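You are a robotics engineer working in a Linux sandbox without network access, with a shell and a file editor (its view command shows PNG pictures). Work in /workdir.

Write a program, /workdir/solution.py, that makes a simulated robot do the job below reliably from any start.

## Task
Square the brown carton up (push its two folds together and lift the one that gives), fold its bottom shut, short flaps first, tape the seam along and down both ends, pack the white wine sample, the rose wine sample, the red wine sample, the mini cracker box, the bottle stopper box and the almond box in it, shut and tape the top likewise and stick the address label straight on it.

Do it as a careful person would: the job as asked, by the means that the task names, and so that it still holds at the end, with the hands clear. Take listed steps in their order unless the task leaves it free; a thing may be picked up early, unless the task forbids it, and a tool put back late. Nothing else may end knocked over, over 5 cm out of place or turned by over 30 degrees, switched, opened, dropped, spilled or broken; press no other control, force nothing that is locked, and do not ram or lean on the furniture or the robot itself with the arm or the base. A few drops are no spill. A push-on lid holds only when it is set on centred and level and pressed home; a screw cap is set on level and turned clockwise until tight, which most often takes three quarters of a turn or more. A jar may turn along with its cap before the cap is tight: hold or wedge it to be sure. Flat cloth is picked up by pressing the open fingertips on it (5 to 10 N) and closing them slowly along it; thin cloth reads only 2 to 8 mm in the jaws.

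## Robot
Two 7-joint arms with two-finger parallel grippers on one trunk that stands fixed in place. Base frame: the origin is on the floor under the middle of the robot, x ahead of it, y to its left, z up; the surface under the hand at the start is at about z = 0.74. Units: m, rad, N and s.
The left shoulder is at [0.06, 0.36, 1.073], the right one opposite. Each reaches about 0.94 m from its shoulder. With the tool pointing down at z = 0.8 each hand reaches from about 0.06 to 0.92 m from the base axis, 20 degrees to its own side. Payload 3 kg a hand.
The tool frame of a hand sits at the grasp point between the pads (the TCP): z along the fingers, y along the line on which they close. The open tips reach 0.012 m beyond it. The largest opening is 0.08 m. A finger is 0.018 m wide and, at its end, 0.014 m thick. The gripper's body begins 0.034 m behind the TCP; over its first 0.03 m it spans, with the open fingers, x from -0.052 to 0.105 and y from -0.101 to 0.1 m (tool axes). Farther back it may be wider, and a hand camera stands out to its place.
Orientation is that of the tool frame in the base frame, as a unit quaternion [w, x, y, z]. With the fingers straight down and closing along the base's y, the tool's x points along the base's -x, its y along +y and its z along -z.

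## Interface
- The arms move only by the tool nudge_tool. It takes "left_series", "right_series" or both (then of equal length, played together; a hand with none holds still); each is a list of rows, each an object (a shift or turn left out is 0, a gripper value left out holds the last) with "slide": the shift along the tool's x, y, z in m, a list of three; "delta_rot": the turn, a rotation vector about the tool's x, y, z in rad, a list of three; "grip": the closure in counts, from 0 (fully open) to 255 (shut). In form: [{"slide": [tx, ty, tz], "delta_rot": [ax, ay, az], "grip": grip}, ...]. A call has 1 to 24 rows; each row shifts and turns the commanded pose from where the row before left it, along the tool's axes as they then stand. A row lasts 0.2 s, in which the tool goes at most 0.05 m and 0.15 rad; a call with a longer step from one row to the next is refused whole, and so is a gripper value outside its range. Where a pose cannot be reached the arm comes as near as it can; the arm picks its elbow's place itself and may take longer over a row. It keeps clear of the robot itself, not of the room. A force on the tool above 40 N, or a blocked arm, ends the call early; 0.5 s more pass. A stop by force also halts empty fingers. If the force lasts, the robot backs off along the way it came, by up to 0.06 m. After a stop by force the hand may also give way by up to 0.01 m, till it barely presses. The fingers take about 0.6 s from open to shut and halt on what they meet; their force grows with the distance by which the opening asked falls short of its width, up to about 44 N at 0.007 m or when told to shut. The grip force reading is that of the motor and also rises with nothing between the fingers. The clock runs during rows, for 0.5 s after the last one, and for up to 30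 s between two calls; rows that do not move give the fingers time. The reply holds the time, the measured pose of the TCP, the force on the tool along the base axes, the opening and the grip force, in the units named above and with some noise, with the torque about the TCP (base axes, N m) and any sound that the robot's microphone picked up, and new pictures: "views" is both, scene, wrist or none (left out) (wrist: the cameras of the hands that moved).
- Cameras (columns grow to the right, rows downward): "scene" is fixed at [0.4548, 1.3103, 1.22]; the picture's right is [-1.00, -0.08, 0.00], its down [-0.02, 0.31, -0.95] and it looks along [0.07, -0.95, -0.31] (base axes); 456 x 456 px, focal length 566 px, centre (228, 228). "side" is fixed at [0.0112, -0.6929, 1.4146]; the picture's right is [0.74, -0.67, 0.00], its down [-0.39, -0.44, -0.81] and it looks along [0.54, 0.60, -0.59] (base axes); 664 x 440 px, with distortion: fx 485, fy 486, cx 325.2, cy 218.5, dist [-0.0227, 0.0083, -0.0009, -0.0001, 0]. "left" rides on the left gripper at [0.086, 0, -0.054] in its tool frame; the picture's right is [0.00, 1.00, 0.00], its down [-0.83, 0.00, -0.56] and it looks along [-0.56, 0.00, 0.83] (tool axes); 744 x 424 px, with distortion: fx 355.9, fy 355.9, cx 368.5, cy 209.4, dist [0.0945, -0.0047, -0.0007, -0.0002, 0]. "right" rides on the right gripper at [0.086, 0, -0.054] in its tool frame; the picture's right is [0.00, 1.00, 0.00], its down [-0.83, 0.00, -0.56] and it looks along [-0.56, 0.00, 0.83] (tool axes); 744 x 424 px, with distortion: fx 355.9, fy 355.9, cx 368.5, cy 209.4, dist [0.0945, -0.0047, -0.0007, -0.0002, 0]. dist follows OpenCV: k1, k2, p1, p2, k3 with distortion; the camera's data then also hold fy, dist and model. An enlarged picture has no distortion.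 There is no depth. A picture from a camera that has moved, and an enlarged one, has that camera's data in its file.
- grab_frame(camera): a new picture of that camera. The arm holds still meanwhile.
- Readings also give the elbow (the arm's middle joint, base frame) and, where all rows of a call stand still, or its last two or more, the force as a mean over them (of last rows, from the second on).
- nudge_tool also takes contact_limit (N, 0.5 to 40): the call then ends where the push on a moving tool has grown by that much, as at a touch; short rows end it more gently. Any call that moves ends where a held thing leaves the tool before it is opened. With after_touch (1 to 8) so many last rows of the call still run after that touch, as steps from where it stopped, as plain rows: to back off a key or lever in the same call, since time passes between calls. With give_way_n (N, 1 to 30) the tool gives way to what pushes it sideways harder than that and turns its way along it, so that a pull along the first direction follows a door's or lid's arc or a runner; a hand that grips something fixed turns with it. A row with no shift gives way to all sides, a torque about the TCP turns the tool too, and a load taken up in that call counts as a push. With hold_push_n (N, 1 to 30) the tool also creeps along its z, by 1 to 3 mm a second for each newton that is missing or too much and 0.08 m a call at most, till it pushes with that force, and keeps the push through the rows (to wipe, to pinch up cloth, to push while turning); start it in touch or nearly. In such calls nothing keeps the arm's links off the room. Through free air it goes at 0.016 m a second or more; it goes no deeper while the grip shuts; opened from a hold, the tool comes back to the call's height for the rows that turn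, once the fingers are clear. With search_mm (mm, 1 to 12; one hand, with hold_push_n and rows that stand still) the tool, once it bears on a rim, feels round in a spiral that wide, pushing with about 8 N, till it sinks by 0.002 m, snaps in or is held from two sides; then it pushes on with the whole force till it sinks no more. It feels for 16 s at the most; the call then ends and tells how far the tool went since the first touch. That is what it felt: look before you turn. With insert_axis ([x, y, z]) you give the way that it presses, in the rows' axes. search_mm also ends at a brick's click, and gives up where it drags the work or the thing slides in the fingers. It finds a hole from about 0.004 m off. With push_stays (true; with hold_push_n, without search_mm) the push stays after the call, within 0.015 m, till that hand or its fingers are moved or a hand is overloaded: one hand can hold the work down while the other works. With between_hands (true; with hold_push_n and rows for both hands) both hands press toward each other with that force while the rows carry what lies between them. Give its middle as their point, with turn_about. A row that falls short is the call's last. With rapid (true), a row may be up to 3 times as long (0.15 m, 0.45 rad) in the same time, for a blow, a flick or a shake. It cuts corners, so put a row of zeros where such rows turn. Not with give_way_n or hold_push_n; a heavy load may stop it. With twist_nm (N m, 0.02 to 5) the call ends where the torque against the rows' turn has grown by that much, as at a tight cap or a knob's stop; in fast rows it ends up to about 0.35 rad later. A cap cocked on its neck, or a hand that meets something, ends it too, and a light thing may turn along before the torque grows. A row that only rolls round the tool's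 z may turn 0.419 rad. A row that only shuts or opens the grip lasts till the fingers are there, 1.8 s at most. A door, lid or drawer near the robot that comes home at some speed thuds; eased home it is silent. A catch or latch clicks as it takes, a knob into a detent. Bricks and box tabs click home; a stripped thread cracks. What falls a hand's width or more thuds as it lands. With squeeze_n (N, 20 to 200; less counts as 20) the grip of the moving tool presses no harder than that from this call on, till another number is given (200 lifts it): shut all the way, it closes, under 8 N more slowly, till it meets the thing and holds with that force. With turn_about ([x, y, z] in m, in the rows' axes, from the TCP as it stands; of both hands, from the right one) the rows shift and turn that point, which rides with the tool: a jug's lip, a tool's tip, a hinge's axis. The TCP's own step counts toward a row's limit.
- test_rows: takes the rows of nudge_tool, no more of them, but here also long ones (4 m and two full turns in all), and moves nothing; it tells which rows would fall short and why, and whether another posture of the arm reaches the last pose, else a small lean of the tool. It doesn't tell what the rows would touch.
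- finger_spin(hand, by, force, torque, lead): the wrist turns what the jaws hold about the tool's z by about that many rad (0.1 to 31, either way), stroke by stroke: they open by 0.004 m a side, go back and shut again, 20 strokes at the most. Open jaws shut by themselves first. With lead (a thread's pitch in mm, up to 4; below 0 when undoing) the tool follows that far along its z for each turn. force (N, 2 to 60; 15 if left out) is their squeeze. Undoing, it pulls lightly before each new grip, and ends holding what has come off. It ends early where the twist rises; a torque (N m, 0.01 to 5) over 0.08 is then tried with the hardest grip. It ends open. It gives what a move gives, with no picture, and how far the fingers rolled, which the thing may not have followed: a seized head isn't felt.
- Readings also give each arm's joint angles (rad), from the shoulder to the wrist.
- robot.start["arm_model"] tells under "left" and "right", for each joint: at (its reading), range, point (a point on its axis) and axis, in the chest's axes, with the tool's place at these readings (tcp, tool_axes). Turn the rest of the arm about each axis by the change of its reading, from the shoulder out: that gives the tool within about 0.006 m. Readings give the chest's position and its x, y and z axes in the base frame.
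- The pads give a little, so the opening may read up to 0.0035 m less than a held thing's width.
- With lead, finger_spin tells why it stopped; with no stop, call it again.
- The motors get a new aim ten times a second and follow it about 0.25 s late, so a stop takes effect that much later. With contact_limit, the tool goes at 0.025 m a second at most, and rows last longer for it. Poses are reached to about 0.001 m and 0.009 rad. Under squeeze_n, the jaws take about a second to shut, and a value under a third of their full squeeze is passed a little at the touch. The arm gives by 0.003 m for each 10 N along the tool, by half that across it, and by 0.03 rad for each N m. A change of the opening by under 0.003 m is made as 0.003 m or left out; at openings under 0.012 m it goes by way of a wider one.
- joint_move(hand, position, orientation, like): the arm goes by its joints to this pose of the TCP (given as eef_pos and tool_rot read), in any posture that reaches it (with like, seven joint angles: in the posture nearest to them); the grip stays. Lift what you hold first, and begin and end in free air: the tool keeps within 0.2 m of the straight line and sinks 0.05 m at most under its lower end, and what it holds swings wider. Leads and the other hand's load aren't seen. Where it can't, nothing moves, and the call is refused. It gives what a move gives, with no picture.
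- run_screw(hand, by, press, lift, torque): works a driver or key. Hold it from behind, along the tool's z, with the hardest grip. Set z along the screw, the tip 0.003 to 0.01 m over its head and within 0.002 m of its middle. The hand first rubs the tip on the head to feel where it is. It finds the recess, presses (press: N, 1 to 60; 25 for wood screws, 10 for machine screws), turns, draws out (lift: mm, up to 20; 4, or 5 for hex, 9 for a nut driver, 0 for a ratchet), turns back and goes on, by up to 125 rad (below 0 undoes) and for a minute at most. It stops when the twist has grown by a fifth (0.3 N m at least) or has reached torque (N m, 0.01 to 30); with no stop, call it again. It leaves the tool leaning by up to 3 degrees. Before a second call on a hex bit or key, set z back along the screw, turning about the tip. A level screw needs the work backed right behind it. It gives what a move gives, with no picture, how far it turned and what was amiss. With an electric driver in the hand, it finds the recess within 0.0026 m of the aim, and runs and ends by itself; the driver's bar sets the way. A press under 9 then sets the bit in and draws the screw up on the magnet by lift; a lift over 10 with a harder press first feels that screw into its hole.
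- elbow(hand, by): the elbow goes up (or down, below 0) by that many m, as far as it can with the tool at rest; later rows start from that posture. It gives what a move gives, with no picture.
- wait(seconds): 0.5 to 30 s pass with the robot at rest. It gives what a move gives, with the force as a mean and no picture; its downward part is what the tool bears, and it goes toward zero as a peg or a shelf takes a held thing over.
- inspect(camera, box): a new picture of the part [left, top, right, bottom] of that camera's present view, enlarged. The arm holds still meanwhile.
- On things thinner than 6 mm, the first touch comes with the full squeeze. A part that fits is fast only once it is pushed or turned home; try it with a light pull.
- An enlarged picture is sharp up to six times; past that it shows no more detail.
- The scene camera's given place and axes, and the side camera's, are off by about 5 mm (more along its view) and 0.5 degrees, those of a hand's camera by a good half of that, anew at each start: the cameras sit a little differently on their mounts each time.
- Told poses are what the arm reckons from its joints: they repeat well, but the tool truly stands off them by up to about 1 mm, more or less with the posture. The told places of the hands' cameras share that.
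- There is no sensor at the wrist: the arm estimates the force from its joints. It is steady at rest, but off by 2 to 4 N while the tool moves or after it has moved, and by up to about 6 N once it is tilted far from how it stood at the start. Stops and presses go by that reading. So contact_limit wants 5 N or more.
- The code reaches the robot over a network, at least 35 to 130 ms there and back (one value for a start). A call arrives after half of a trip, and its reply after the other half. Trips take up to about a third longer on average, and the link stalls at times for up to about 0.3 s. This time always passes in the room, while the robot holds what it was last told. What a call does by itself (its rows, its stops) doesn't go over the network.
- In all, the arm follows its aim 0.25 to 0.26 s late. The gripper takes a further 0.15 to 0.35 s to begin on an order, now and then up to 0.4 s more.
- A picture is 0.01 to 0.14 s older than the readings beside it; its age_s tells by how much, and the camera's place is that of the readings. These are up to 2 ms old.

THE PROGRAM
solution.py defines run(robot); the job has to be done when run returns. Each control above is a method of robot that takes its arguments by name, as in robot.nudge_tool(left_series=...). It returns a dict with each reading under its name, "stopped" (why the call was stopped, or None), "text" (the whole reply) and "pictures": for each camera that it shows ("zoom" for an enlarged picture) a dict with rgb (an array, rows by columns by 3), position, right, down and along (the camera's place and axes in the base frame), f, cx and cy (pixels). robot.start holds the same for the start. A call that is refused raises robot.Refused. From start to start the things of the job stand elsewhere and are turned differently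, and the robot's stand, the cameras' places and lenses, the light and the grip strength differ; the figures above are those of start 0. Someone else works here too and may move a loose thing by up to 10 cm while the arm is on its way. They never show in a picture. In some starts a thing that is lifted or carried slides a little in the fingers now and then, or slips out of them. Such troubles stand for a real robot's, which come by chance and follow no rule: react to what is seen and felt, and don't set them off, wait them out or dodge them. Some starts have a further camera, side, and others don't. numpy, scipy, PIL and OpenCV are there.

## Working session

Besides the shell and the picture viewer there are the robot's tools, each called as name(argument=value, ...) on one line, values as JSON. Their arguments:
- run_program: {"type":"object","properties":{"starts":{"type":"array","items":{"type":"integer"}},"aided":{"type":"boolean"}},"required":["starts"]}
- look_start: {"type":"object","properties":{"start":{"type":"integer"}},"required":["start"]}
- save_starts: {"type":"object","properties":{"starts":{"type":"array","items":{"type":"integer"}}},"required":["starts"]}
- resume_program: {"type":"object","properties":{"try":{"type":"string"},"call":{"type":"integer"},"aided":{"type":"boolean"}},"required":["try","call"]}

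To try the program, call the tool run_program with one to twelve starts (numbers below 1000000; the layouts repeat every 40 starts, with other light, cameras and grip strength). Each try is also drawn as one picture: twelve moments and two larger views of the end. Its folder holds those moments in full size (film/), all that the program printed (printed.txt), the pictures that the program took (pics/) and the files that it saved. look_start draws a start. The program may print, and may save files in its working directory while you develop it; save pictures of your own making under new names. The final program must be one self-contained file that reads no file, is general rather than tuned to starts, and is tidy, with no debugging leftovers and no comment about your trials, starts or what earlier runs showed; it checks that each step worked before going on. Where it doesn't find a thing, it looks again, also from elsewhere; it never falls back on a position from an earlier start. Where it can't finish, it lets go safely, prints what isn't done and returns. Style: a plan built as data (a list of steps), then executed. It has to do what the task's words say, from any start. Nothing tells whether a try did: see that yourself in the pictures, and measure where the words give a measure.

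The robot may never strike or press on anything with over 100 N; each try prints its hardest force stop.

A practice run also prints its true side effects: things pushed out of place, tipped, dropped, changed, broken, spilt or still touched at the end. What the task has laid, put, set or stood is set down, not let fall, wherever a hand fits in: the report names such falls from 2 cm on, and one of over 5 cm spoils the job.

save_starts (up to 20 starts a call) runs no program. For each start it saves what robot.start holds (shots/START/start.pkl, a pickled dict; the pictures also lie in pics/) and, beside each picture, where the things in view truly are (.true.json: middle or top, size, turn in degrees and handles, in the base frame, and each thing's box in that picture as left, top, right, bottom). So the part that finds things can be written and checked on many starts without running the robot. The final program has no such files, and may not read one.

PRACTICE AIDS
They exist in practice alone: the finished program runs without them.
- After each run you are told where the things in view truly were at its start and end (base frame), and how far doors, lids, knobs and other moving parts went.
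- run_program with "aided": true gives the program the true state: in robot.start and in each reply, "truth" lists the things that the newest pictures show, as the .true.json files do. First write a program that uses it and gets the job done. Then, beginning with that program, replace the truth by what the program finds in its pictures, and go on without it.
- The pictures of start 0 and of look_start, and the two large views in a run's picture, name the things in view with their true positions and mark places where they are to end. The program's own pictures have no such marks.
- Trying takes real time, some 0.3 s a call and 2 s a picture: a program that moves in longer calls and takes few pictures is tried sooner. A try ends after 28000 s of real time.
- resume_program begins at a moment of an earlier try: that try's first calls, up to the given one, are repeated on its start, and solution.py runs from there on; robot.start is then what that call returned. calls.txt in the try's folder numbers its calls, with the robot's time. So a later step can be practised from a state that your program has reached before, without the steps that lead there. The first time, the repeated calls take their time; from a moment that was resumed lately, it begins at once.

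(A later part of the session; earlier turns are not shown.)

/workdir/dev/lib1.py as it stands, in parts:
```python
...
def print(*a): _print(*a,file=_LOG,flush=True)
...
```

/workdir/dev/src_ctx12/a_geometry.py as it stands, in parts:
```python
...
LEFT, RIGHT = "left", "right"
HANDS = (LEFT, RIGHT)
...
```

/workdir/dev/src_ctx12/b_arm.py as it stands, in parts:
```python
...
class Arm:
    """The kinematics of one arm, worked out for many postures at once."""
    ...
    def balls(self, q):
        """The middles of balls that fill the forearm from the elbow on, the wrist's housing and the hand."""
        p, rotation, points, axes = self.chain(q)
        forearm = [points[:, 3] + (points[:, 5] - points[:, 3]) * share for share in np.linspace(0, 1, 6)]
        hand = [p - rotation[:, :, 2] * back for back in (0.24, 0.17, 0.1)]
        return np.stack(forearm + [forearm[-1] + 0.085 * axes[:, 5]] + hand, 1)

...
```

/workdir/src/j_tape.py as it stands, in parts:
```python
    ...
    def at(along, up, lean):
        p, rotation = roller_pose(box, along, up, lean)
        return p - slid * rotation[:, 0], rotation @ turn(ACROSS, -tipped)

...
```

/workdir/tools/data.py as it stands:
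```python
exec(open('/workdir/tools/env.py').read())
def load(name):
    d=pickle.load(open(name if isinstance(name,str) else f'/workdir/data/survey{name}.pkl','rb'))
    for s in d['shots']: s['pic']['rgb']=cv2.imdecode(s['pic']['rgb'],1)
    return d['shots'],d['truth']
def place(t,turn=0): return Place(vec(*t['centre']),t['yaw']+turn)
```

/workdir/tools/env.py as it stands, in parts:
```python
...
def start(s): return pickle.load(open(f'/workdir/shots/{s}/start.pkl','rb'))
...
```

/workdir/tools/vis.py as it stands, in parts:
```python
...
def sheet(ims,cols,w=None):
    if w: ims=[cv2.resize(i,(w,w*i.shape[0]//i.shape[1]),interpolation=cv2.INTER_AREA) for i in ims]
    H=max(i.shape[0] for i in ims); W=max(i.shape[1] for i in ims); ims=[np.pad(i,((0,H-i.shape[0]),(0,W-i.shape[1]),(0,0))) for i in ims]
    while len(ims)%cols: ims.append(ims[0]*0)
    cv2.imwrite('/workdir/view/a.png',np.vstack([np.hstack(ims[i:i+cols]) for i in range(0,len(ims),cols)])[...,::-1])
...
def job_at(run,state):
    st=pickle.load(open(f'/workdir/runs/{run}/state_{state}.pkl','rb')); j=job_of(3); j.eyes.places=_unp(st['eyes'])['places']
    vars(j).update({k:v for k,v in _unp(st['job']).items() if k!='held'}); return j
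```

```bash
cd /workdir && cat src/h_square.py src/i_flaps.py
```

```text
# ---------------------------------------------------------------- squaring the carton up
# The flat carton's length points at the fold that gives; its bottom flaps are then on the right.

def drag_way(blank, goal, cost):
    """Places through which the flat carton goes to a goal, turning where the cost of the room it takes is least."""
    yaws = np.append(blank.yaw, span(blank.yaw, blank.yaw + wrap(goal.yaw - blank.yaw), 8))

    def way(via):
        first, last = ([a + (b - a) * share for share in span(0, 1, 0.03 / (0.001 + np.linalg.norm(b - a)))]
                       for a, b in ((blank.middle, via), (via, goal.middle)))
        stops = [(p, yaws[0]) for p in first] + [(via, yaw) for yaw in yaws[1:]] + [(p, yaws[-1]) for p in last]
        return [Place(*stop, blank.shape) for stop in stops]

    def trouble(via):
        detour = np.linalg.norm(via - blank.middle) + np.linalg.norm(via - goal.middle)
        return cost(np.vstack(list(map(place_balls, way(via))))) + 0.1 * detour

    vias = (blank.middle + goal.middle) / 2 + grid(np.linspace(-0.09, 0.09, 7), np.linspace(-0.06, 0.06, 5), 0)
    return way(min(vias, key=trouble))


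def dragging_points(way):
    """For each hand, its fingertip's points on the flat carton along as much of a way as the arms can follow."""
    def followed(along, across, first):
        points = []
        for place in way:
            angle = first + place.yaw - way[0].yaw
            pair = [place.at(along, across) + 0.115 * SIDE[hand] * heading(angle) for hand in HANDS]
            if abs(angle - 90) > 30 or max(map(stretch, HANDS, pair)) > 0.77 or (np.abs(place.inner(pair)) > (0.16, 0.125, 1)).any():
                break
            points.append(pair)
        return points

    choices = sorted(grid(np.linspace(-0.12, 0.12, 13), np.linspace(-0.1, 0.1, 11), range(62, 119, 7)),
                     key=lambda choice: math.hypot(*choice[:2]) + 0.0003 * abs(choice[2] - 90))
    points = max((followed(*choice) for choice in choices), key=len)
    if len(points) < 2:
        raise Trouble("the carton is out of reach")
    return dict(zip(HANDS, zip(*points)))


def drag_carton(job):
    """Slides and turns the flat carton, under a fingertip of each hand, to where the hands have room at its folds."""
    rig = job.rig

    def poses(part, height):
        return {hand: [(p + height * UP, leaning(SIDE[hand] * ACROSS, 5, SIDE[hand] * ACROSS)) for p in points[hand][part]]
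                for hand in HANDS}

    for _ in range(6):
        blank = job.eyes.locate("carton", *job.eyes.watch(Place(job.box.middle, 0), *HANDS))
        if np.linalg.norm(blank.middle - job.flat.middle) < 0.008 and abs(wrap(blank.yaw - job.flat.yaw)) < 3:
            return blank
        points = dragging_points([blank] + drag_way(blank, job.flat, job.crowding))
        rig.grip({LEFT: 0, RIGHT: 0})
        rig.follow(poses(slice(1), 0.2))
        rig.follow(poses(slice(1), 0.036), pace=0.02)
        rig.follow(poses(slice(1), 0.018), pace=0.002, pressing=True)
        rig.follow(poses(slice(1, None), 0.018), pace=0.008, pressing=True)
        rig.follow(poses(slice(-1, None), 0.26))
    raise Trouble("the carton does not slide")


def stop_pose(blank, angle=0):
    """The left hand that stops one fold, leaning back as the wall beside it rises to an angle."""
    share = np.interp(angle, [60, 104], [0, 1])
    return blank.at(-0.22, 0, 0.014 + 0.024 * share), leaning(-blank.along, 8 + 12 * share, -blank.along)


def push_pose(blank):
    """The right hand, ready to push at the fold that gives."""
    return blank.at(0.223, 0, 0.014), leaning(-blank.along, 5, blank.along)


def corner_pose(hinge, x, angle, press):
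    """The lifting hand on the rising corner, when the wall under it stands at an angle on its hinge."""
    rotation = leaning(-x, np.interp(angle, [32, 70, 95], [5, 40, 45]), x)
    corner = hinge + (0.17 - press) * (x * cos(angle) + UP * sin(angle)) + 0.002 * UP
    return corner + rotation @ vec(0.0095, 0, np.interp(angle, [32, 60], [-0.004, 0.002])), rotation


def foot_slide(angle):
    """How far the carton's foot has slid away from the stop when its walls stand at an angle."""
    return np.interp(angle, [55, 70, 90, 104, 134], [0, 0.017, 0.032, 0.045, 0.091])


def raising_pose(hinge, x, angle):
    return corner_pose(hinge + foot_slide(angle) * x, x, angle, np.interp(angle, [105, 125], [0.004, 0.002]))


def tipping_way(tube):
    """The right hand's way to the upper bottom flap of the lying carton (three poses), and on till it hangs."""
    x, y = tube.along, tube.across
    p, rotation = tube.at(0, -0.115), aimed(y, x)
    tipped = [(p + UP * np.interp(a, [0, 20, 50, 90], [0.06, 0.14, 0.2, 0.16]) + y * 0.1 * a / 90, turn(-x, a) @ rotation)
              for a in (0, 10, 20, 35, 50, 70, 90)]
    return [(p - 0.06 * y + 0.12 * UP, turn(-x, 40) @ rotation), (p - 0.05 * y, rotation), (p, rotation)] + tipped


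def squaring_stage(blank):
    stop, push = moved(stop_pose(blank), -0.008 * blank.along), moved(push_pose(blank), 0.004 * blank.along)
    raising = [raising_pose(blank.at(0.015), blank.along, angle) for angle in (32, 70, 104, 120, 134)]
    return Stage([(RIGHT, 0.048, [moved(push, 0.1 * UP), push, *raising]),
                  (RIGHT, 0.048, tipping_way(Place(blank.at(0.02, 0, 0.17), blank.yaw))), (LEFT, 0.048, [stop])],
                 [place_balls(blank)])


def come_to_folds(rig, blank, stop, push):
    wide = {LEFT: moved(stop, -0.012 * blank.along), RIGHT: moved(push, 0.007 * blank.along)}
    rig.grip({LEFT: 0.048, RIGHT: 0.048})
    rig.swing(RIGHT, (at_height(push[0], 1.035), push[1]), push, *squaring_stage(blank).ways[0][2][2:])
    rig.swing(LEFT, moved(stop, 0.28 * UP), stop)
    rig.follow({hand: [moved(wide[hand], 0.03 * UP)] for hand in HANDS})
    rig.follow({LEFT: [wide[LEFT], stop], RIGHT: [wide[RIGHT], push]}, pace=0.004)


def squeeze_folds(rig, blank):
    """Pushes the folds together and lifts the one that gives to 32 degrees. Tells where the wall under it is hinged."""
    x = blank.along
    if not rig.shift(RIGHT, -0.045 * x, pace=0.002, touch=8):
        raise Trouble("the folds were not met")
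    rig.shift(RIGHT, -0.008 * x + 0.006 * UP, pace=0.002, pressing=True)
    for _ in range(3):
        rig.shift(RIGHT, -0.003 * x, pace=0.002, pressing=True)
    fold = rig.pose(RIGHT)[0], push_pose(blank)[1]
    rig.move(RIGHT, *(moved(fold, 0.17 * (x * (cos(a) - cos(5)) + UP * (sin(a) - sin(5))) - x * 0.008 * (1 - a / 34))
                      for a in span(5, 32, 3.3)), pressing=True)
    return at_height(rig.pose(LEFT)[0], TABLE + 0.003) + 0.25 * x


def raise_fold(rig, blank, hinge, angle):
    """Takes the walls from an angle well past upright, holds them there and lets them spring back to square."""
    x, angles = blank.along, span(angle, 104, 3)
    rig.follow({RIGHT: [raising_pose(hinge, x, a) for a in angles], LEFT: [stop_pose(blank, a) for a in angles]}, pressing=True)
    rig.shift(LEFT, -0.01 * x + 0.02 * UP, -0.1 * x + 0.15 * UP, -0.05 * x + 0.1 * UP)
    rig.move(RIGHT, *(raising_pose(hinge, x, a) for a in span(104, 134, 3)), pressing=True)
    rig.wait(3)
    rig.move(RIGHT, *(corner_pose(hinge + 0.089 * x, x, a, np.interp(a, [100, 130], [-0.003, 0])) for a in span(134, 78, 3)),
             pressing=True)
    rig.shift(RIGHT, 0.05 * x + 0.05 * UP, 0.08 * UP)


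def square_up(job):
    rig, eyes = job.rig, job.eyes
    tube, angle = eyes.tube(job.box) if job.squeezed else (None, 0)
    if angle < 7:
        blank = drag_carton(job)
        come_to_folds(rig, blank, stop_pose(blank), push_pose(blank))
        job.squeezed = True
        raise_fold(rig, blank, squeeze_folds(rig, blank), 32)
    elif angle < 72:
        hinge = at_height(tube.at(0.12 - 0.17 * cos(angle) - foot_slide(angle)), TABLE + 0.003)
        blank = Place(at_height(hinge - 0.035 * tube.along, TABLE), tube.yaw, job.box.shape)
        corner = raising_pose(hinge, tube.along, angle)
        come_to_folds(rig, blank, stop_pose(blank, angle), moved(corner, 0.025 * tube.along))
        rig.move(RIGHT, corner, pace=0.003, pressing=True)
        raise_fold(rig, blank, hinge - 0.005 * tube.along, angle)
    job.tube, angle = eyes.tube(job.box)
    if angle < 72:
        raise Trouble("the carton does not stay open")


def stand_up(job):
    rig, spot = job.rig, job.spot
    tube, job.tube = job.tube or job.eyes.tube(job.box)[0], None
    over, before, grasp, *tipping = tipping_way(tube)
    down = spot.at(-0.01, -WIDTH / 2, 0.065), aimed(-UP, -spot.along)
    rig.grip({LEFT: OPEN, RIGHT: 0.048})
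    rig.rest(LEFT)
    rig.swing(RIGHT, over, before, grasp, *tipping, down)
    rig.move(RIGHT, before)
    rig.move(RIGHT, grasp, pace=0.02)
    rig.grip({RIGHT: 0}, squeeze=200)
    try:
        if rig.width(RIGHT) < 0.0012:
            raise Trouble("the flap was not caught")
        rig.move(RIGHT, *tipping, moved(down, 0.075 * UP), moved(down, 0.015 * UP), gently=True, pace=0.03, swing=0.1)
        rig.move(RIGHT, moved(down, -0.008 * UP), pace=0.002, touch=6)
    finally:
        rig.grip({RIGHT: 0.03})
    job.eyes.places["carton"] = spot
    rig.shift(RIGHT, 0.1 * UP)


# ---------------------------------------------------------------- folding the flaps
# The box's length points away from the robot, its "across" to the robot's left.

STANDING, CREASED, SHUT = (0, 0, 0, 0), (75, 50, 75, 50), (90, 90, 90, 90)
FOLD_STATES = STANDING, (72, 0, 72, 0), (75, 50, 75, 0), (75, 0, 75, 50), CREASED, SHUT


def short_flap_pose(box, hand, angle):
    """An open hand whose inner finger has folded the short flap at its end to an angle."""
    end, camera = (1 if hand == far_hand(box) else -1), SIDE[far_hand(box)]
    lever = np.interp(angle, [0, 40], [0.06, 0.05])
    inward = lever * sin(angle) - 0.002 * cos(angle) - np.interp(angle, [80, 110], [0.054, 0.042])
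    height = lever * cos(angle) + 0.002 * sin(angle) - 0.004 + TIP
    return box.at(end * (LENGTH / 2 - inward), -0.0265 * camera, height), aimed(-UP, camera * box.across)


def edge_pose(box, hand, angle, press, lean=15):
    """An open hand with both fingertips on the edge of the long flap at its side, folded to an angle."""
    outward = SIDE[hand] * box.across
    rotation = leaning(outward, lean, outward)
    edge = box.at(0, SIDE[hand] * (WIDTH / 2 - FLAP * sin(angle)), FLAP * cos(angle) + 0.00175 * sin(angle) - press)
    return edge - TIP * rotation[:, 2], rotation


def folding_stage(box):
    return Stage([(hand, OPEN, [short_flap_pose(box, hand, angle) for angle in (-15, 40, 122)]) for hand in HANDS],
                 [place_balls(box)])


def fold_short_flaps(rig, box):
    """Folds both short flaps well past level and holds them there, so that they stay nearly shut."""
    far = far_hand(box)

    def sweep(first, last):
        rig.follow({hand: [short_flap_pose(box, hand, a) for a in span(first, last, 8)] for hand in HANDS},
                   pressing=True)

    for hand in (OTHER[far], far):
        ready = short_flap_pose(box, hand, -15)
        above = moved(ready, 0.05 * UP)
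        aside = moved(above, 0.08 * UP + 0.15 * SIDE[hand] * box.across - 0.05 * box.along * (hand == far))
        rig.swing(hand, aside, above, ready, short_flap_pose(box, hand, 122))
        rig.move(hand, above, ready)
    sweep(-15, 122)
    rig.wait(5)
    sweep(122, 50)
    rig.follow({hand: [(at_height(rig.aim[hand][0], box.middle[2] + 0.115), rig.aim[hand][1])] for hand in HANDS})


def crease_long_flap(job, hand, midway=None):
    """Folds a long flap flat, and holds it there so that it stays half shut."""
    rig, box = job.rig, job.box

    def pressed(angle):
        return edge_pose(box, hand, angle, 0.0045, np.interp(angle, [0, 35, 60], [15, 30, 15]) if midway else 15)

    rig.move(hand, edge_pose(box, hand, 0, -0.05), edge_pose(box, hand, 0, -0.012))
    rig.move(hand, pressed(0), pace=0.002, pressing=True)
    rig.move(hand, *map(pressed, span(0, 35, 4)), pressing=True)
    job.creased.add(hand)
    if midway:
        midway()
    rig.move(hand, *map(pressed, span(35, 88, 5)), pressing=True)
    rig.wait(4)
    rig.move(hand, *(edge_pose(box, hand, a, np.interp(a, [30, 88], [-0.005, 0.002])) for a in span(88, 30, 7)))
    rig.move(hand, moved(rig.aim[hand], 0.06 * UP + 0.1 * SIDE[hand] * box.across), watch_pose(hand, box))


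def fold_three_flaps(job):
    """Short flaps first; one hand holds them down till the first long flap is over them."""
    rig, holder = job.rig, far_hand(job.box)
    folder = OTHER[holder]
    fold_short_flaps(rig, job.box)
    rig.shift(folder, 0.3 * SIDE[folder] * job.box.across + 0.08 * UP)
    rig.swing(folder, watch_pose(folder, job.box), *(edge_pose(job.box, folder, angle, 0) for angle in (0, 88)))
    job.eyes.box([folder], (72, 0, 72, 0))
    box = job.box
    hold = box.at(0, 0.05 * SIDE[holder], TIP - 0.004), aimed(-UP, SIDE[holder] * box.across)

    def let_go():
        rig.shift(holder, 0.03 * UP, pace=0.01)
        rig.shift(holder, 0.085 * UP)
        rig.move(holder, watch_pose(holder, box))

    rig.move(holder, moved(hold, 0.11 * UP), moved(hold, 0.05 * UP))
    rig.move(holder, hold, pace=0.005, pressing=True)
    crease_long_flap(job, folder, midway=let_go)


def fold_flaps(job):
    rig, eyes = job.rig, job.eyes
    rig.grip({LEFT: OPEN, RIGHT: OPEN})
    for _ in range(4):
        eyes.box(HANDS, *FOLD_STATES)
        left_to_do = set(HANDS) - job.creased or eyes.upright_flaps()
        if not left_to_do:
            return
        if job.creased:
            crease_long_flap(job, min(left_to_do))
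        else:
            centre_box(job)
            fold_three_flaps(job)
    raise Trouble("a long flap stands up again")
```

```bash
cd /workdir && cat src/d_things.py
```

```text
# ---------------------------------------------------------------- the things of the job

@dataclass(frozen=True, eq=False)
class Shape:
    """A thing as it lies: its paint, the faces that bear it, and blocks (least and most corner) that it fills.

    It is looked for at the yaws, and taken as found if its outline matches so well.
    A hand takes it at the grip, across the width that it has there, or drags it by pressing on the top.
    If it stands on its edge, its underside faces left (1) or right (-1).
    """
    paint: tuple
    faces: np.ndarray
    blocks: tuple
    yaws: range = range(0, 180, 10)
    match: float = 0.4
    grip: np.ndarray = None
    width: float = 0.0
    top: np.ndarray = None
    underside: int = 0

    @property
    def size(self):
        return np.ptp(np.reshape(self.blocks, (-1, 3)), axis=0)


@dataclass
class Place:
    """Where a thing is: its middle and the bearing of its length."""
    middle: np.ndarray
    yaw: float
    shape: Shape = None

    @property
    def along(self):
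        return heading(self.yaw)

    @property
    def across(self):
        return heading(self.yaw + 90)

    @property
    def axes(self):
        return np.column_stack([self.along, self.across, UP])

    def at(self, along=0.0, across=0.0, up=0.0):
        return self.middle + self.axes @ (along, across, up)

    def outer(self, points):
        """Points given in the thing's own axes, in the base frame."""
        return points @ self.axes.T + self.middle

    def inner(self, points):
        return (points - self.middle) @ self.axes


def block_faces(least, most):
    """The top and the sides of a block."""
    (x0, y0, z0), (x1, y1, z1) = least, most
    foot, top = (np.array([(x0, y0, z), (x1, y0, z), (x1, y1, z), (x0, y1, z)]) for z in (z0, z1))
    sides = np.stack([foot, np.roll(foot, 1, 0), np.roll(top, 1, 0), top], 1)
    return np.concatenate([[top], sides]) if z1 > z0 else top[None]


def disc_faces(middle, radius):
    return np.array([[middle + radius * heading(a + b) for b in (0, 20, 180, 200)] for a in range(0, 180, 20)])


def lying(paint, *size):
    """The shapes of a small box: on its broad side, on its narrow side and on its end."""
    def shape(length, width, height):
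        block = (-length / 2, -width / 2, 0.001), (length / 2, width / 2, height)
        return Shape(paint, block_faces(*block), (block,), grip=(height - 0.003) * UP, width=width, top=height * UP)

    a, b, c = size
    return [shape(*sides) for sides in dict.fromkeys([(a, b, c), (a, c, b), (b, c, a)])]


def fallen_gun(roll, pitch):
    """The tape gun after a fall: rolled about its length, its nose raised. Upturned, its plate hides most of the tape."""
    rotation, underside, half = turn(ACROSS, -pitch) @ turn(AHEAD, roll), round(sin(roll)), 0.024 * UP
    cuts = [[SPOOL + 0.0535 * heading(90 + side * angle) + z * half for side, z in ((1, 1), (-1, 1), (-1, -1), (1, -1))]
            for angle in np.linspace(8, 172 if underside else 76, 8)]
    spool = np.array([[a[i - 1], a[i], b[i], b[i - 1]] for a, b in zip(cuts, cuts[1:]) for i in range(4)] + cuts[::7])
    bends = [ROLLER + ROLLER_RADIUS * heading(angle) for angle in (-130, -50, 30)] + [SPOOL + 0.0535 * heading(30)]
    strip = np.array([[a + half, b + half, b - half, a - half] for a, b in zip(bends, bends[1:])])
    handle, nose = block_faces(HANDLE[0], (-0.04, *HANDLE[1][1:])), block_faces(*GUN_BLOCKS[2])
    plate = block_faces((-0.04, -0.036, 0), (0.09, 0.022, 0.003))
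    lift = -(spool @ rotation[2]).min() * UP
    handle, spool, strip, nose, plate, grip, hub = (points @ rotation.T + lift for points in
                                                    (handle, spool, strip, nose, plate, HANDLE_END, at_height(SPOOL, 0.018)))
    blocks = tuple((tuple(part.min((0, 1))), tuple(part.max((0, 1)))) for part in (handle, spool, nose, plate))
    return Shape((RED, ORANGE), np.concatenate([handle, spool] + [strip] * abs(underside)), blocks, range(0, 360, 5), 0.42,
                 grip, 0.024, at_height(hub, spool[..., 2].max() + 0.003), underside)


LENGTH, WIDTH, DEPTH, FLAP = 0.241, 0.172, 0.101, 0.086
CORNER = LENGTH / 2 + 0.002
BOTTOM_UP, UPRIGHT = TABLE + DEPTH + FLAP, TABLE + DEPTH + 0.002
GRIP, HANDLE_END, PLATE_EDGE = vec(-0.036, -0.018, 0.043), vec(-0.135, -0.018, 0.027), vec(-0.036, 0.008, 0.002)
SPOOL, ROLLER, ROLLER_RADIUS = vec(0.036, 0.009, 0.029), vec(0.141, -0.0505, 0.029), 0.012
HANDLE = (-0.152, -0.0285, 0.015), (-0.023, -0.0075, 0.042)
GUN_BLOCKS = HANDLE, ((-0.018, -0.045, 0), (0.09, 0.063, 0.058)), ((0.09, -0.063, 0), (0.154, -0.007, 0.056))
IN_HAND = np.diag([-1.0, 1.0, -1.0])

# A colour is the range of each tone, measured from the table's own. A paint is one colour or several.
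ANY = (-9, 9)
CARD = (-1.2, 0.7), (0.11, 0.36), (0.19, 0.52)
DIM_CARD = ANY, (0.03, 0.45), (0.1, 0.8)
PAPER = (0.22, 9), (-0.08, 0.15), (-0.05, 0.25)
CREAM = (0.05, 9), (-0.04, 0.2), (0.03, 0.3)
BLACK = (-9, -0.4), (-0.12, 0.17), (-0.07, 0.5)
GOLD = ANY, (-0.05, 0.16), (0.15, 0.7)
RED = ANY, (0.5, 9), (-0.05, 0.35)
AMBER = ANY, (0.19, 0.7), (0.13, 9)
ORANGE = ANY, (0.3, 0.7), (0.45, 9)
GLARE = (0.42, 9), (-0.08, 0.15), (-0.07, 0.25)

GUN, FRAIL = "tape gun", "mini cracker box"
FLAT_GUN = Shape(RED, np.concatenate([block_faces(*HANDLE), disc_faces(SPOOL + 0.025 * UP, 0.036)]), GUN_BLOCKS,
                 range(0, 360, 5), 0.7, GRIP, 0.022, vec(0.02, 0, 0.056))
UPTURNED_GUN = fallen_gun(180, 0)
GUNS_ON_EDGE = [fallen_gun(90, 6.5), *(fallen_gun(-90, pitch) for pitch in range(-39, 60, 12))]
BAR = (-0.052, -0.012, 0.02), (0.052, 0.012, 0.044)
TUMBLED_GUN = Shape(RED, block_faces(*BAR), (BAR,), match=0.1, top=0.04 * UP)  # any other way: only the handle tells of it
TABLE_TOP = (-0.4, -0.68, 0), (0.4, 0.68, 0)
BLANK = (-0.2035, -0.1368, 0.009), (0.2035, 0.1368, 0.009)
SHAPES = {
    "table": [Shape(((-0.55, 0.5), (-0.05, 0.05), (-0.06, 0.06)), block_faces(*TABLE_TOP), (TABLE_TOP,), range(-30, 31, 3))],
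    "carton": [Shape(CARD, block_faces(*BLANK), (((-0.205, -0.137, 0), (0.205, 0.137, 0.013)),), range(0, 180, 4))],
    GUN: [FLAT_GUN, UPTURNED_GUN, *GUNS_ON_EDGE, TUMBLED_GUN],
    "leaflet": [Shape((CREAM, CARD),
                      np.array([[(x, -0.21, 0), (x, 0.21, 0), (0.092, 0.21, 0.195), (0.092, -0.21, 0.195)] for x in (0, 0.185)]),
                      tuple(((0.47 * z, -0.212, 0), (0.195, 0.212, z + 0.025)) for z in np.arange(0, 0.25, 0.04)),
                      range(-40, 41, 4))],
    "label": [Shape(PAPER, block_faces((-0.0575, -0.0385, 0.075), (0.0575, 0.0385, 0.075)),
                    (((-0.034, -0.06, 0), (0.086, 0.06, 0.075)), ((-0.057, -0.038, 0.07), (0, 0.038, 0.075))),
                    range(-80, 81, 10))],
    FRAIL: lying((ANY, (0, 0.33), (0.55, 9)), 0.085, 0.042, 0.034),
    "white wine sample": lying((ANY, (-9, -0.13), (0.05, 9)), 0.1, 0.036, 0.036),
    "red wine sample": lying(((-9, 0), (0.4, 9), (-0.25, 0.1)), 0.1, 0.036, 0.036),
    "rose wine sample": lying(((-0.35, 9), (0.2, 0.55), (-0.17, 0.08)), 0.1, 0.036, 0.036),
    "almond box": lying((ANY, (-9, -0.04), (-9, -0.1)), 0.068, 0.042, 0.03),
    "bottle stopper box": lying((BLACK, GOLD, GLARE), 0.072, 0.032, 0.032),
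}


def box_at(middle, yaw, hinges):
    """The standing box. Its middle is at the height of the upper flaps' hinges; its block leaves it a little play."""
    return Place(at_height(middle, hinges), yaw, Shape(CARD, None, (((-0.133, -0.098, -0.19), (0.133, 0.098, 0.095)),)))


@dataclass(frozen=True)
class Item:
    """A thing to pack: where along the box and how high the hand lets go, and the gap that is then cleared beside it."""
    name: str
    along: float
    height: float
    gap: tuple = ()


ITEMS = [
    Item("white wine sample", 0.0245, 0.796, (-0.046, 0.062)),
    Item("rose wine sample", -0.0255, 0.785, (-0.056, 0.052)),
    Item("red wine sample", 0.0245, 0.796, (-0.066, 0.042)),
    Item(FRAIL, -0.0255, 0.787, (-0.038, 0.038)),
    Item("bottle stopper box", 0.002, 0.781),
    Item("almond box", 0.0, 0.795),
]
MOVABLE = [GUN] + [item.name for item in ITEMS]


# ---------------------------------------------------------------- room
# What moves is filled with balls, each a row of x, y, z and radius.

HAND_BALLS = np.array(
    [(0, y, z, 0.023) for y in np.linspace(-0.082, 0.082, 9) for z in (-0.057, -0.09)]
    + [(0.0845, 0, -0.054, 0.02), (0.05, 0, -0.085, 0.015), (-0.036, 0, -0.052, 0.018), (0, -0.065, -0.118, 0.025)]
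    + [(0, 0, z, 0.046) for z in (-0.13, -0.17, -0.21, -0.25)])


def finger_balls(opening):
    return np.array([(0, side * (opening / 2 + out), z, 0.009) for side in (1, -1)
                     for out, z in ((0.007, 0.003), (0.009, -0.01), (0.013, -0.022), (0.017, -0.034))])


def carried(balls, *poses):
    """Balls given in the tool's axes, at each of the tool's poses."""
    return np.vstack([np.column_stack([balls[:, :3] @ rotation.T + p, balls[:, 3]]) for p, rotation in poses])


def hand_balls(opening, *poses):
    return carried(np.vstack([HAND_BALLS, finger_balls(opening)]), *poses)


@cache
def block_balls(least, most, step=0.025):
    """Points that fill a block."""
    return grid(*(np.append(first, span(first, last, step)) for first, last in zip(least, most)), 0)


def place_balls(place):
    return carried(np.vstack([block_balls(*block) for block in place.shape.blocks]), (place.middle, place.axes))


@dataclass
class Stage:
    """What a part of the job takes: ways of the hands, each as (hand, opening, poses), and balls for what they move."""
    ways: list
    loads: list = ()

    def balls(self):
        return np.vstack([*self.loads, *(hand_balls(opening, *poses) for _, opening, poses in self.ways)])

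    def comfort(self, rig, needed=0.0):
        """The least comfort of the arms, or the first that is less than needed."""
        least = np.inf
        for hand, _, poses in self.ways:
            least = min(least, rig.comfort(hand, poses))
            if least < needed:
                break
        return least


def room(balls, places):
    """The least gap between balls and things, 0.05 at most, and below zero where they cut into each other."""
    gap = 0.05
    for place in places:
        near = balls[np.hypot(balls[:, 0] - place.middle[0], balls[:, 1] - place.middle[1]) < place.shape.size.max() + 0.06]
        points = place.inner(near[:, :3])
        for least, most in place.shape.blocks:
            x, y, z = np.maximum(least - points, points - most).T
            outside = np.sqrt(np.maximum(x, 0) ** 2 + np.maximum(y, 0) ** 2 + np.maximum(z, 0) ** 2)
            gap = (outside + np.minimum(np.maximum(np.maximum(x, y), z), 0) - near[:, 3]).min(initial=gap)
    return gap


def behind(points, place, eye):
    """Which points a thing of one block hides from an eye."""
    ends = [(corner - place.inner(eye)) / ((points - eye) @ place.axes + 1e-12) for corner in place.shape.blocks[0]]
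    return np.minimum(*ends).max(-1) < np.maximum(*ends).min(-1, initial=1)


def covered(points, place, margin):
    """Which points lie over or under a thing, or within a margin of that."""
    flat = place.inner(points)[..., :2]
    return np.any([np.maximum(least[:2] - flat, flat - most[:2]).max(-1) < margin
                   for least, most in place.shape.blocks], 0)
```

```bash
cd /workdir && grep -n -i "forearm" runs/*/log.txt | cut -c1-220 | tail -12; cat tools/vis.py | head -80; cat tools/p3.py tools/all.sh
```

```text
runs/043_start7/log.txt:56: 322.0 l [ 0.597 -0.006  0.827] e [ 5  1 57] 0.02 F [-1 -2 -3] w0.035  row 5 (left hand): the arm was blocked (forearm on somethin
runs/043_start7/log.txt:57:TROUBLE stopped in row 5 (left hand): the arm was blocked (forearm on something outside); the commanded pose is now the measured one @['pack:735', 'move:289', 'follow:259']
runs/090_start16/log.txt:540: 837.3 l [0.545 0.344 0.786] e [ 4 -2 17] 0.01 F [0 0 0] w0.054  row 8 (left hand): the arm was blocked (forearm on somethin
runs/090_start16/log.txt:541:TROUBLE stopped in row 8 (left hand): the arm was blocked (forearm on something outside); the commanded pose is now th @pack:1962 take:1223 move:324 follow:294
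runs/090_start16/log.txt:572: 891.0 l [0.545 0.345 0.774] e [ 4 -1  5] 0.01 F [0 0 0] w0.031  row 1 (left hand): the arm was blocked (forearm on somethin
exec(open('/workdir/tools/data.py').read())
import time
LOG=[]
def log(*a): LOG.append(a)
def views_of(shots,cams):
    out=[]
    for s in shots:
        v=View(cams[s['hand']],s['pic']); r=s['reading']; h=s['hand']
        def pose(h):
            w,x,y,z=r[h+'_tool_rot']; return np.array(r[h+'_eef_pos']),Rotation.from_quat([x,y,z,w]).as_matrix()
        o=OTHER[h]; arm=ARM[o].balls(np.array(r[o+'_joint angles'])[None])[0,:7]
        v.hide(np.vstack([carried(finger_balls(r[h+'_grip_width']),pose(h)),hand_balls(r[o+'_grip_width'],pose(o)),np.insert(arm,3,.07,1)])); out.append(v)
    return out
def draw(v,guesses,reach=None,k=1):
    im=cv2.resize((v.picture['rgb']*(.6+.4*v.clear[...,None])).astype(np.uint8),None,fx=k,fy=k,interpolation=cv2.INTER_CUBIC)
    for g in guesses:
        F=g.faces(g.values); e,p,o=v.outline(F)
        for q in v.pixels(v.position+p): cv2.circle(im,np.int32((q+.5)*k).tolist(),1,(0,255,255),-1)
        if reach:
            e,r,s=v.borders(F,g.paint,reach)
            for q,w in zip(v.pixels(v.position+r@v.axes.T),s):
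                if w>.3: cv2.circle(im,np.int32((q+.5)*k).tolist(),1,(255,0,255),-1)
    return im
def sheet(ims,cols,w=None):
    if w: ims=[cv2.resize(i,(w,w*i.shape[0]//i.shape[1]),interpolation=cv2.INTER_AREA) for i in ims]
    H=max(i.shape[0] for i in ims); W=max(i.shape[1] for i in ims); ims=[np.pad(i,((0,H-i.shape[0]),(0,W-i.shape[1]),(0,0))) for i in ims]
    while len(ims)%cols: ims.append(ims[0]*0)
    cv2.imwrite('/workdir/view/a.png',np.vstack([np.hstack(ims[i:i+cols]) for i in range(0,len(ims),cols)])[...,::-1])
def true_places(truth):
    T={}
    for n,t in truth.items():
        if 'yaw' not in t or 'centre' not in t: continue
        p=Place(at_height(t['centre'],TABLE),t['yaw'])
        if n=='brown carton': T['carton']=Place(p.at(.085),p.yaw)
        elif n=='red tape gun': T['tape gun']=p
        elif n=='address label': T['label']=Place(p.middle,p.yaw+90)
        elif n=='carton leaflet': T['leaflet']=Place(p.at(0,-.092),p.yaw+90)
        elif n in SHAPES: T[n]=p
    for n,p in T.items(): p.shape=SHAPES[n][0]
    return T
def found(n):
    P,C=pickle.load(open(f'/workdir/data/found{n}.pkl','rb')); e=Eyes(None)
    e.places={k:Place(m,y,SHAPES[k][0]) for k,(m,y) in P.items()}; e.cameras={h:Camera(*c) for h,c in C.items()}; return e
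def plot(places,title='',extra=(),balls=None,k=260):
    im=np.full((int(1.0*k),int(1.6*k),3),255,np.uint8); f=lambda p:np.int32(np.c_[(0.8-p[:,1])*k,(1.2-p[:,0])*k])
    for x in (0.3,0.6,0.9): cv2.polylines(im,[f(np.array([[x,-1],[x,1]]))],False,(225,225,225))
    for y in (-.6,-.3,0,.3,.6): cv2.polylines(im,[f(np.array([[0,y],[2,y]]))],False,(225,225,225))
    for n,p in list(places.items())+list(extra):
        for b in p.shape.blocks: cv2.polylines(im,[f(p.outer(block_faces(*b)[0]))],True,{'carton':(200,100,0),'tape gun':(255,0,0),'label':(0,0,0),'table':(120,120,120),'leaflet':(150,150,150)}.get(n,(0,150,0)),1,cv2.LINE_AA)
        if n=='carton': cv2.polylines(im,[f(np.array([p.at(.2,-.13),p.at(.2,.13)]))],False,(0,0,255),2)
    cv2.putText(im,str(title),(3,14),0,0.5,(0,0,0)); return im
class _R: start=start(0)
def job_of(n):
    j=Job(_R); j.eyes=found(n); j.eyes.rig=j.rig; return j
def _unp(o):
    if not isinstance(o, dict): return o
    if '__cam' in o: return Camera(*o['__cam'])
    if '__place' in o:
        m, y, s = o['__place']; return box_at(m, y, m[2]) if s == 'box' else Place(m, y, s and SHAPES[s[0]][s[1]])
    return {k: _unp(v) for k, v in o.items()}
def dump(run,n):
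    """(view, shot, eyes) of a dumped view"""
    import glob
    s=pickle.load(open(glob.glob(f'/workdir/runs/{run}*/view{n:03d}_*.pkl')[0],'rb')); s['pic']['rgb']=cv2.imdecode(s['pic']['rgb'],1)
    e=Eyes(None); e.cameras=_unp(s['cams']); e.places=_unp(s['places']); r=s['reading']
    s['pose']={h:(np.array(r[h+'_eef_pos']),Rotation.from_quat(np.roll(r[h+'_tool_rot'],-1)).as_matrix()) for h in HANDS}
    return views_of([s],e.cameras)[0],s,e
def job_at(run,state):
    st=pickle.load(open(f'/workdir/runs/{run}/state_{state}.pkl','rb')); j=job_of(3); j.eyes.places=_unp(st['eyes'])['places']
    vars(j).update({k:v for k,v in _unp(st['job']).items() if k!='held'}); return j
exec(open('/workdir/tools/vis.py').read())
def chk(job,poses,pre=(),post=()):
    w=low_way(job,poses); h=job.held[1].hand; c=job.rig.comfort(h,[*pre,*w[::3],w[-1],*post])
    return '^%d'%(100*(max(p[0][2] for p in w)-TABLE))+('' if c>.2 else '(c%.2f)'%c)
def take(job,name,holds,goal):
    h=first_hold(job,name,holds,goal); job.held=h and (name,h)
    if not h: out.append('NOTAKE')
    return h
def put_at(job,place):
    name,h=job.held; now=h.pose(job.eyes.places[name])
    out.append(name[:3]+('' if h.pitch==h.roll==0 else '/%d/%d'%(h.pitch,h.roll))+'R'*(h.hand==RIGHT)+chk(job,[now,*replace(h,roll=0).onward(place,now)[::-1]])); job.eyes.places[name]=place
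def tape(j,coming):
    put_gun_away(j,lambda j:taping_stage(j.box)); g=P[GUN]; j.held=GUN,GUN_HOLD; st=taping_stage(j.box).ways[0][2]
    a=chk(j,[GUN_HOLD.pose(g),*GUN_HOLD.onward(g,ready_pose(j.box))],post=st); p=gun_parking(j,busy_room(coming(j)))
    if not p: out.append('NOPARK'); p=g
    out.append('| G'+a+chk(j,GUN_HOLD.onward(p,ready_pose(j.box))[::-1],pre=st)+'m'*int(np.linalg.norm(p.middle-g.middle)>0)); P[GUN]=p; put_gun_away(j,coming)
for n in eval(sys.argv[1]):
    j=job_of(n); t0=time.time(); LOG.clear(); out=[]; P=j.eyes.places; j.gun_home=P[GUN]
    try:
        make_room(j); out[:0]=['%.2f %.2f %.0f'%(*l[1][0],l[1][1]) for l in LOG if 'best' in l[0]]
        b=j.box; k=0
        while k<6:
            w=[b]+drag_way(b,j.flat,j.crowding); m=len(dragging_points(w)[LEFT]); k+=1; b=w[m-1]
            if m==len(w): break
        out.append('d%d'%k)
        P['carton']=j.spot; tape(j,box_work)
        P['carton']=box_at(j.spot.middle,j.spot.yaw,UPRIGHT)
        for i in ITEMS:
            if h:=take(j,i.name,PACKING_HOLDS,packing_goal(j.box)):
                s=chk(j,[h.pose(P[i.name]),*h.onward(P[i.name],packing_goal(j.box))])
                if 'c' in s: out.append(i.name[:3]+s)
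            del P[i.name]
        tape(j,label_work)
        s=label_work(j); out.append('lab %d c%.2f'%(peeling_skew(j.rig,P['label']),s.comfort(j.rig,-9)))
    except Trouble as t: out.append(t)
    print(n,'%.0fs'%(time.time()-t0),*out,flush=True)
export OMP_NUM_THREADS=1 OPENBLAS_NUM_THREADS=1; python3 $1 "range(15)" > /tmp/o1 2>&1 & python3 $1 "range(15,30)" > /tmp/o2 2>&1; wait; cat /tmp/o1 /tmp/o2
```

```bash
cd /workdir && sed -n 528,541p runs/090_start16/log.txt | cut -c1-170; cat > /tmp/w.py <<'E'
exec(open('/workdir/tools/vis.py').read())
import glob
j=job_at('090_start16','t2'); print(j.box, )
fs=sorted(glob.glob('/workdir/runs/090_start16/view*_pack4_l.pkl'))
for f in fs[:3]:
    s=pickle.load(open(f,'rb')); r=s['reading']; q=np.array(r['left_joint angles']); print(f[-22:],r['clock'],np.round(r['left_eef_pos'],3),q.round(2)); b=j.rig.arms[LEFT].balls(q[None])[0]; print(b[3:8].round(3))
E
python3 /tmp/w.py
```

```text
== pack4 824 12:18
    bottle stopper box left 1 0.005 0 0 0.011
.826.5 l [0.551 0.162 1.059] e [ 0  0 -1] 0.00 F [ 1  1 -1] w0.039  
.827.6 l [0.551 0.162 1.059] e [0 0 0] 0.00 F [ 1  1 -1] w0.054  
 829.3 l [0.546 0.346 1.06 ] jm [-0.01 -0.17  0.04  2.29  0.01  1.02 -1.45] 
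.830.5 l [0.548 0.345 0.932] e [ 1 -1  0] 0.01 F [1 0 0] w0.054  
.831.8 l [0.546 0.346 0.819] e [-1  0  0] 0.01 F [0 0 0] w0.054  
.   find bottle stopper box 0.47 0.55 283 [ 0.541   0.3507 89.8516]
.   find bottle stopper box 0.47 0.57 331 [0.5425 0.3727 2.1157]
.   unmoved 0.51 164 0.005
    CMP bottle stopper box [0.541 0.351] 90 err [ 1 -1] -0.1 
.834.1 l [0.541 0.346 0.799] e [0 0 0] 0.00 F [1 1 1] w0.054  
 837.3 l [0.545 0.344 0.786] e [ 4 -2 17] 0.01 F [0 0 0] w0.054  row 8 (left hand): the arm was blocked (forearm on somethin
TROUBLE stopped in row 8 (left hand): the arm was blocked (forearm on something outside); the commanded pose is now th @pack:1962 take:1223 move:324 follow:294
Place(middle=array([0.579, 0.038, 0.74 ]), yaw=np.float64(-70.7109890061833), shape=Shape(paint=((-1.2, 0.7), (0.11, 0.36), (0.19, 0.52)), faces=array([[[-0.203, -0.137,  0.009],
        [ 0.203, -0.137,  0.009],
        [ 0.203,  0.137,  0.009],
        [-0.203,  0.137,  0.009]]]), blocks=(((-0.205, -0.137, 0), (0.205, 0.137, 0.013)),), yaws=range(0, 180, 4), match=0.4, grip=None, width=0.0, top=None, underside=0))
16/view077_pack4_l.pkl 830.5 [0.548 0.345 0.932] [-0.01  0.04  0.04  2.43 -0.01  0.67 -1.43]
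[[0.337 0.351 1.237]
 [0.398 0.349 1.187]
 [0.459 0.347 1.138]
 [0.462 0.432 1.138]
 [0.547 0.344 1.171]]
16/view078_pack4_l.pkl 831.8 [0.546 0.346 0.819] [-0.01  0.31  0.04  2.44 -0.02  0.39 -1.42]
[[0.369 0.353 1.155]
 [0.414 0.352 1.09 ]
 [0.458 0.35  1.025]
 [0.462 0.435 1.025]
 [0.546 0.346 1.058]]
16/view079_pack4_l.pkl 854.7 [0.54  0.345 0.932] [ 0.07  0.02 -0.04  2.45 -0.    0.67 -1.54]
[[0.331 0.351 1.238]
 [0.392 0.349 1.188]
 [0.452 0.347 1.139]
 [0.455 0.432 1.139]
 [0.54  0.344 1.172]]
```

```bash
cd /workdir && cat > /tmp/w.py <<'E'
exec(open('/workdir/tools/vis.py').read())
j=job_at('090_start16','pack4')
for n,p in j.eyes.places.items(): print(n,p.middle.round(3),round(p.yaw))
b=j.box; print([b.at(a,0.086,0.086).round(3) for a in (-.12,0,.12)])
E
python3 /tmp/w.py; grep -n "blocked" runs/090_start16/calls.txt | cut -c1-300 | head; ls runs/090_start16 | grep -v pkl
```

```text
table [ 0.716 -0.001  0.74 ] 2
carton [0.55  0.189 0.843] 1
tape gun [ 0.533 -0.29   0.74 ] 1
leaflet [0.86  0.004 0.74 ] 2
label [ 0.553 -0.446  0.74 ] 2
almond box [0.671 0.413 0.74 ] 142
bottle stopper box [0.546 0.351 0.74 ] 96
[array([0.429, 0.273, 0.929]), array([0.549, 0.275, 0.929]), array([0.669, 0.277, 0.929])]
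calls.txt
film
film.png
log.txt
pics
printed.txt
solution.py
```

```bash
cd /workdir && cat > /tmp/w.py <<'E'
exec(open('/workdir/tools/vis.py').read())
s=start(0); ims=[]
for cam in ('scene','side'):
    c=s['pictures'][cam]; im=c['rgb'].copy()
    for h in HANDS:
        b=Arm(s,h).balls(np.array(s[h+'_joint angles'])[None])[0]
        for i,p in enumerate(b):
            d=p-c['position']; z=d@c['along']
            if z>0.05 and i in (5,6): cv2.circle(im,(int(c['cx']+c['f']*(d@c['right'])/z),int(c['cy']+c['f']*(d@c['down'])/z)),4,(255,0,0) if i==6 else (0,0,255),-1)
    ims.append(im)
sheet(ims,2)
E
python3 /tmp/w.py
```

```text
(no output)
```

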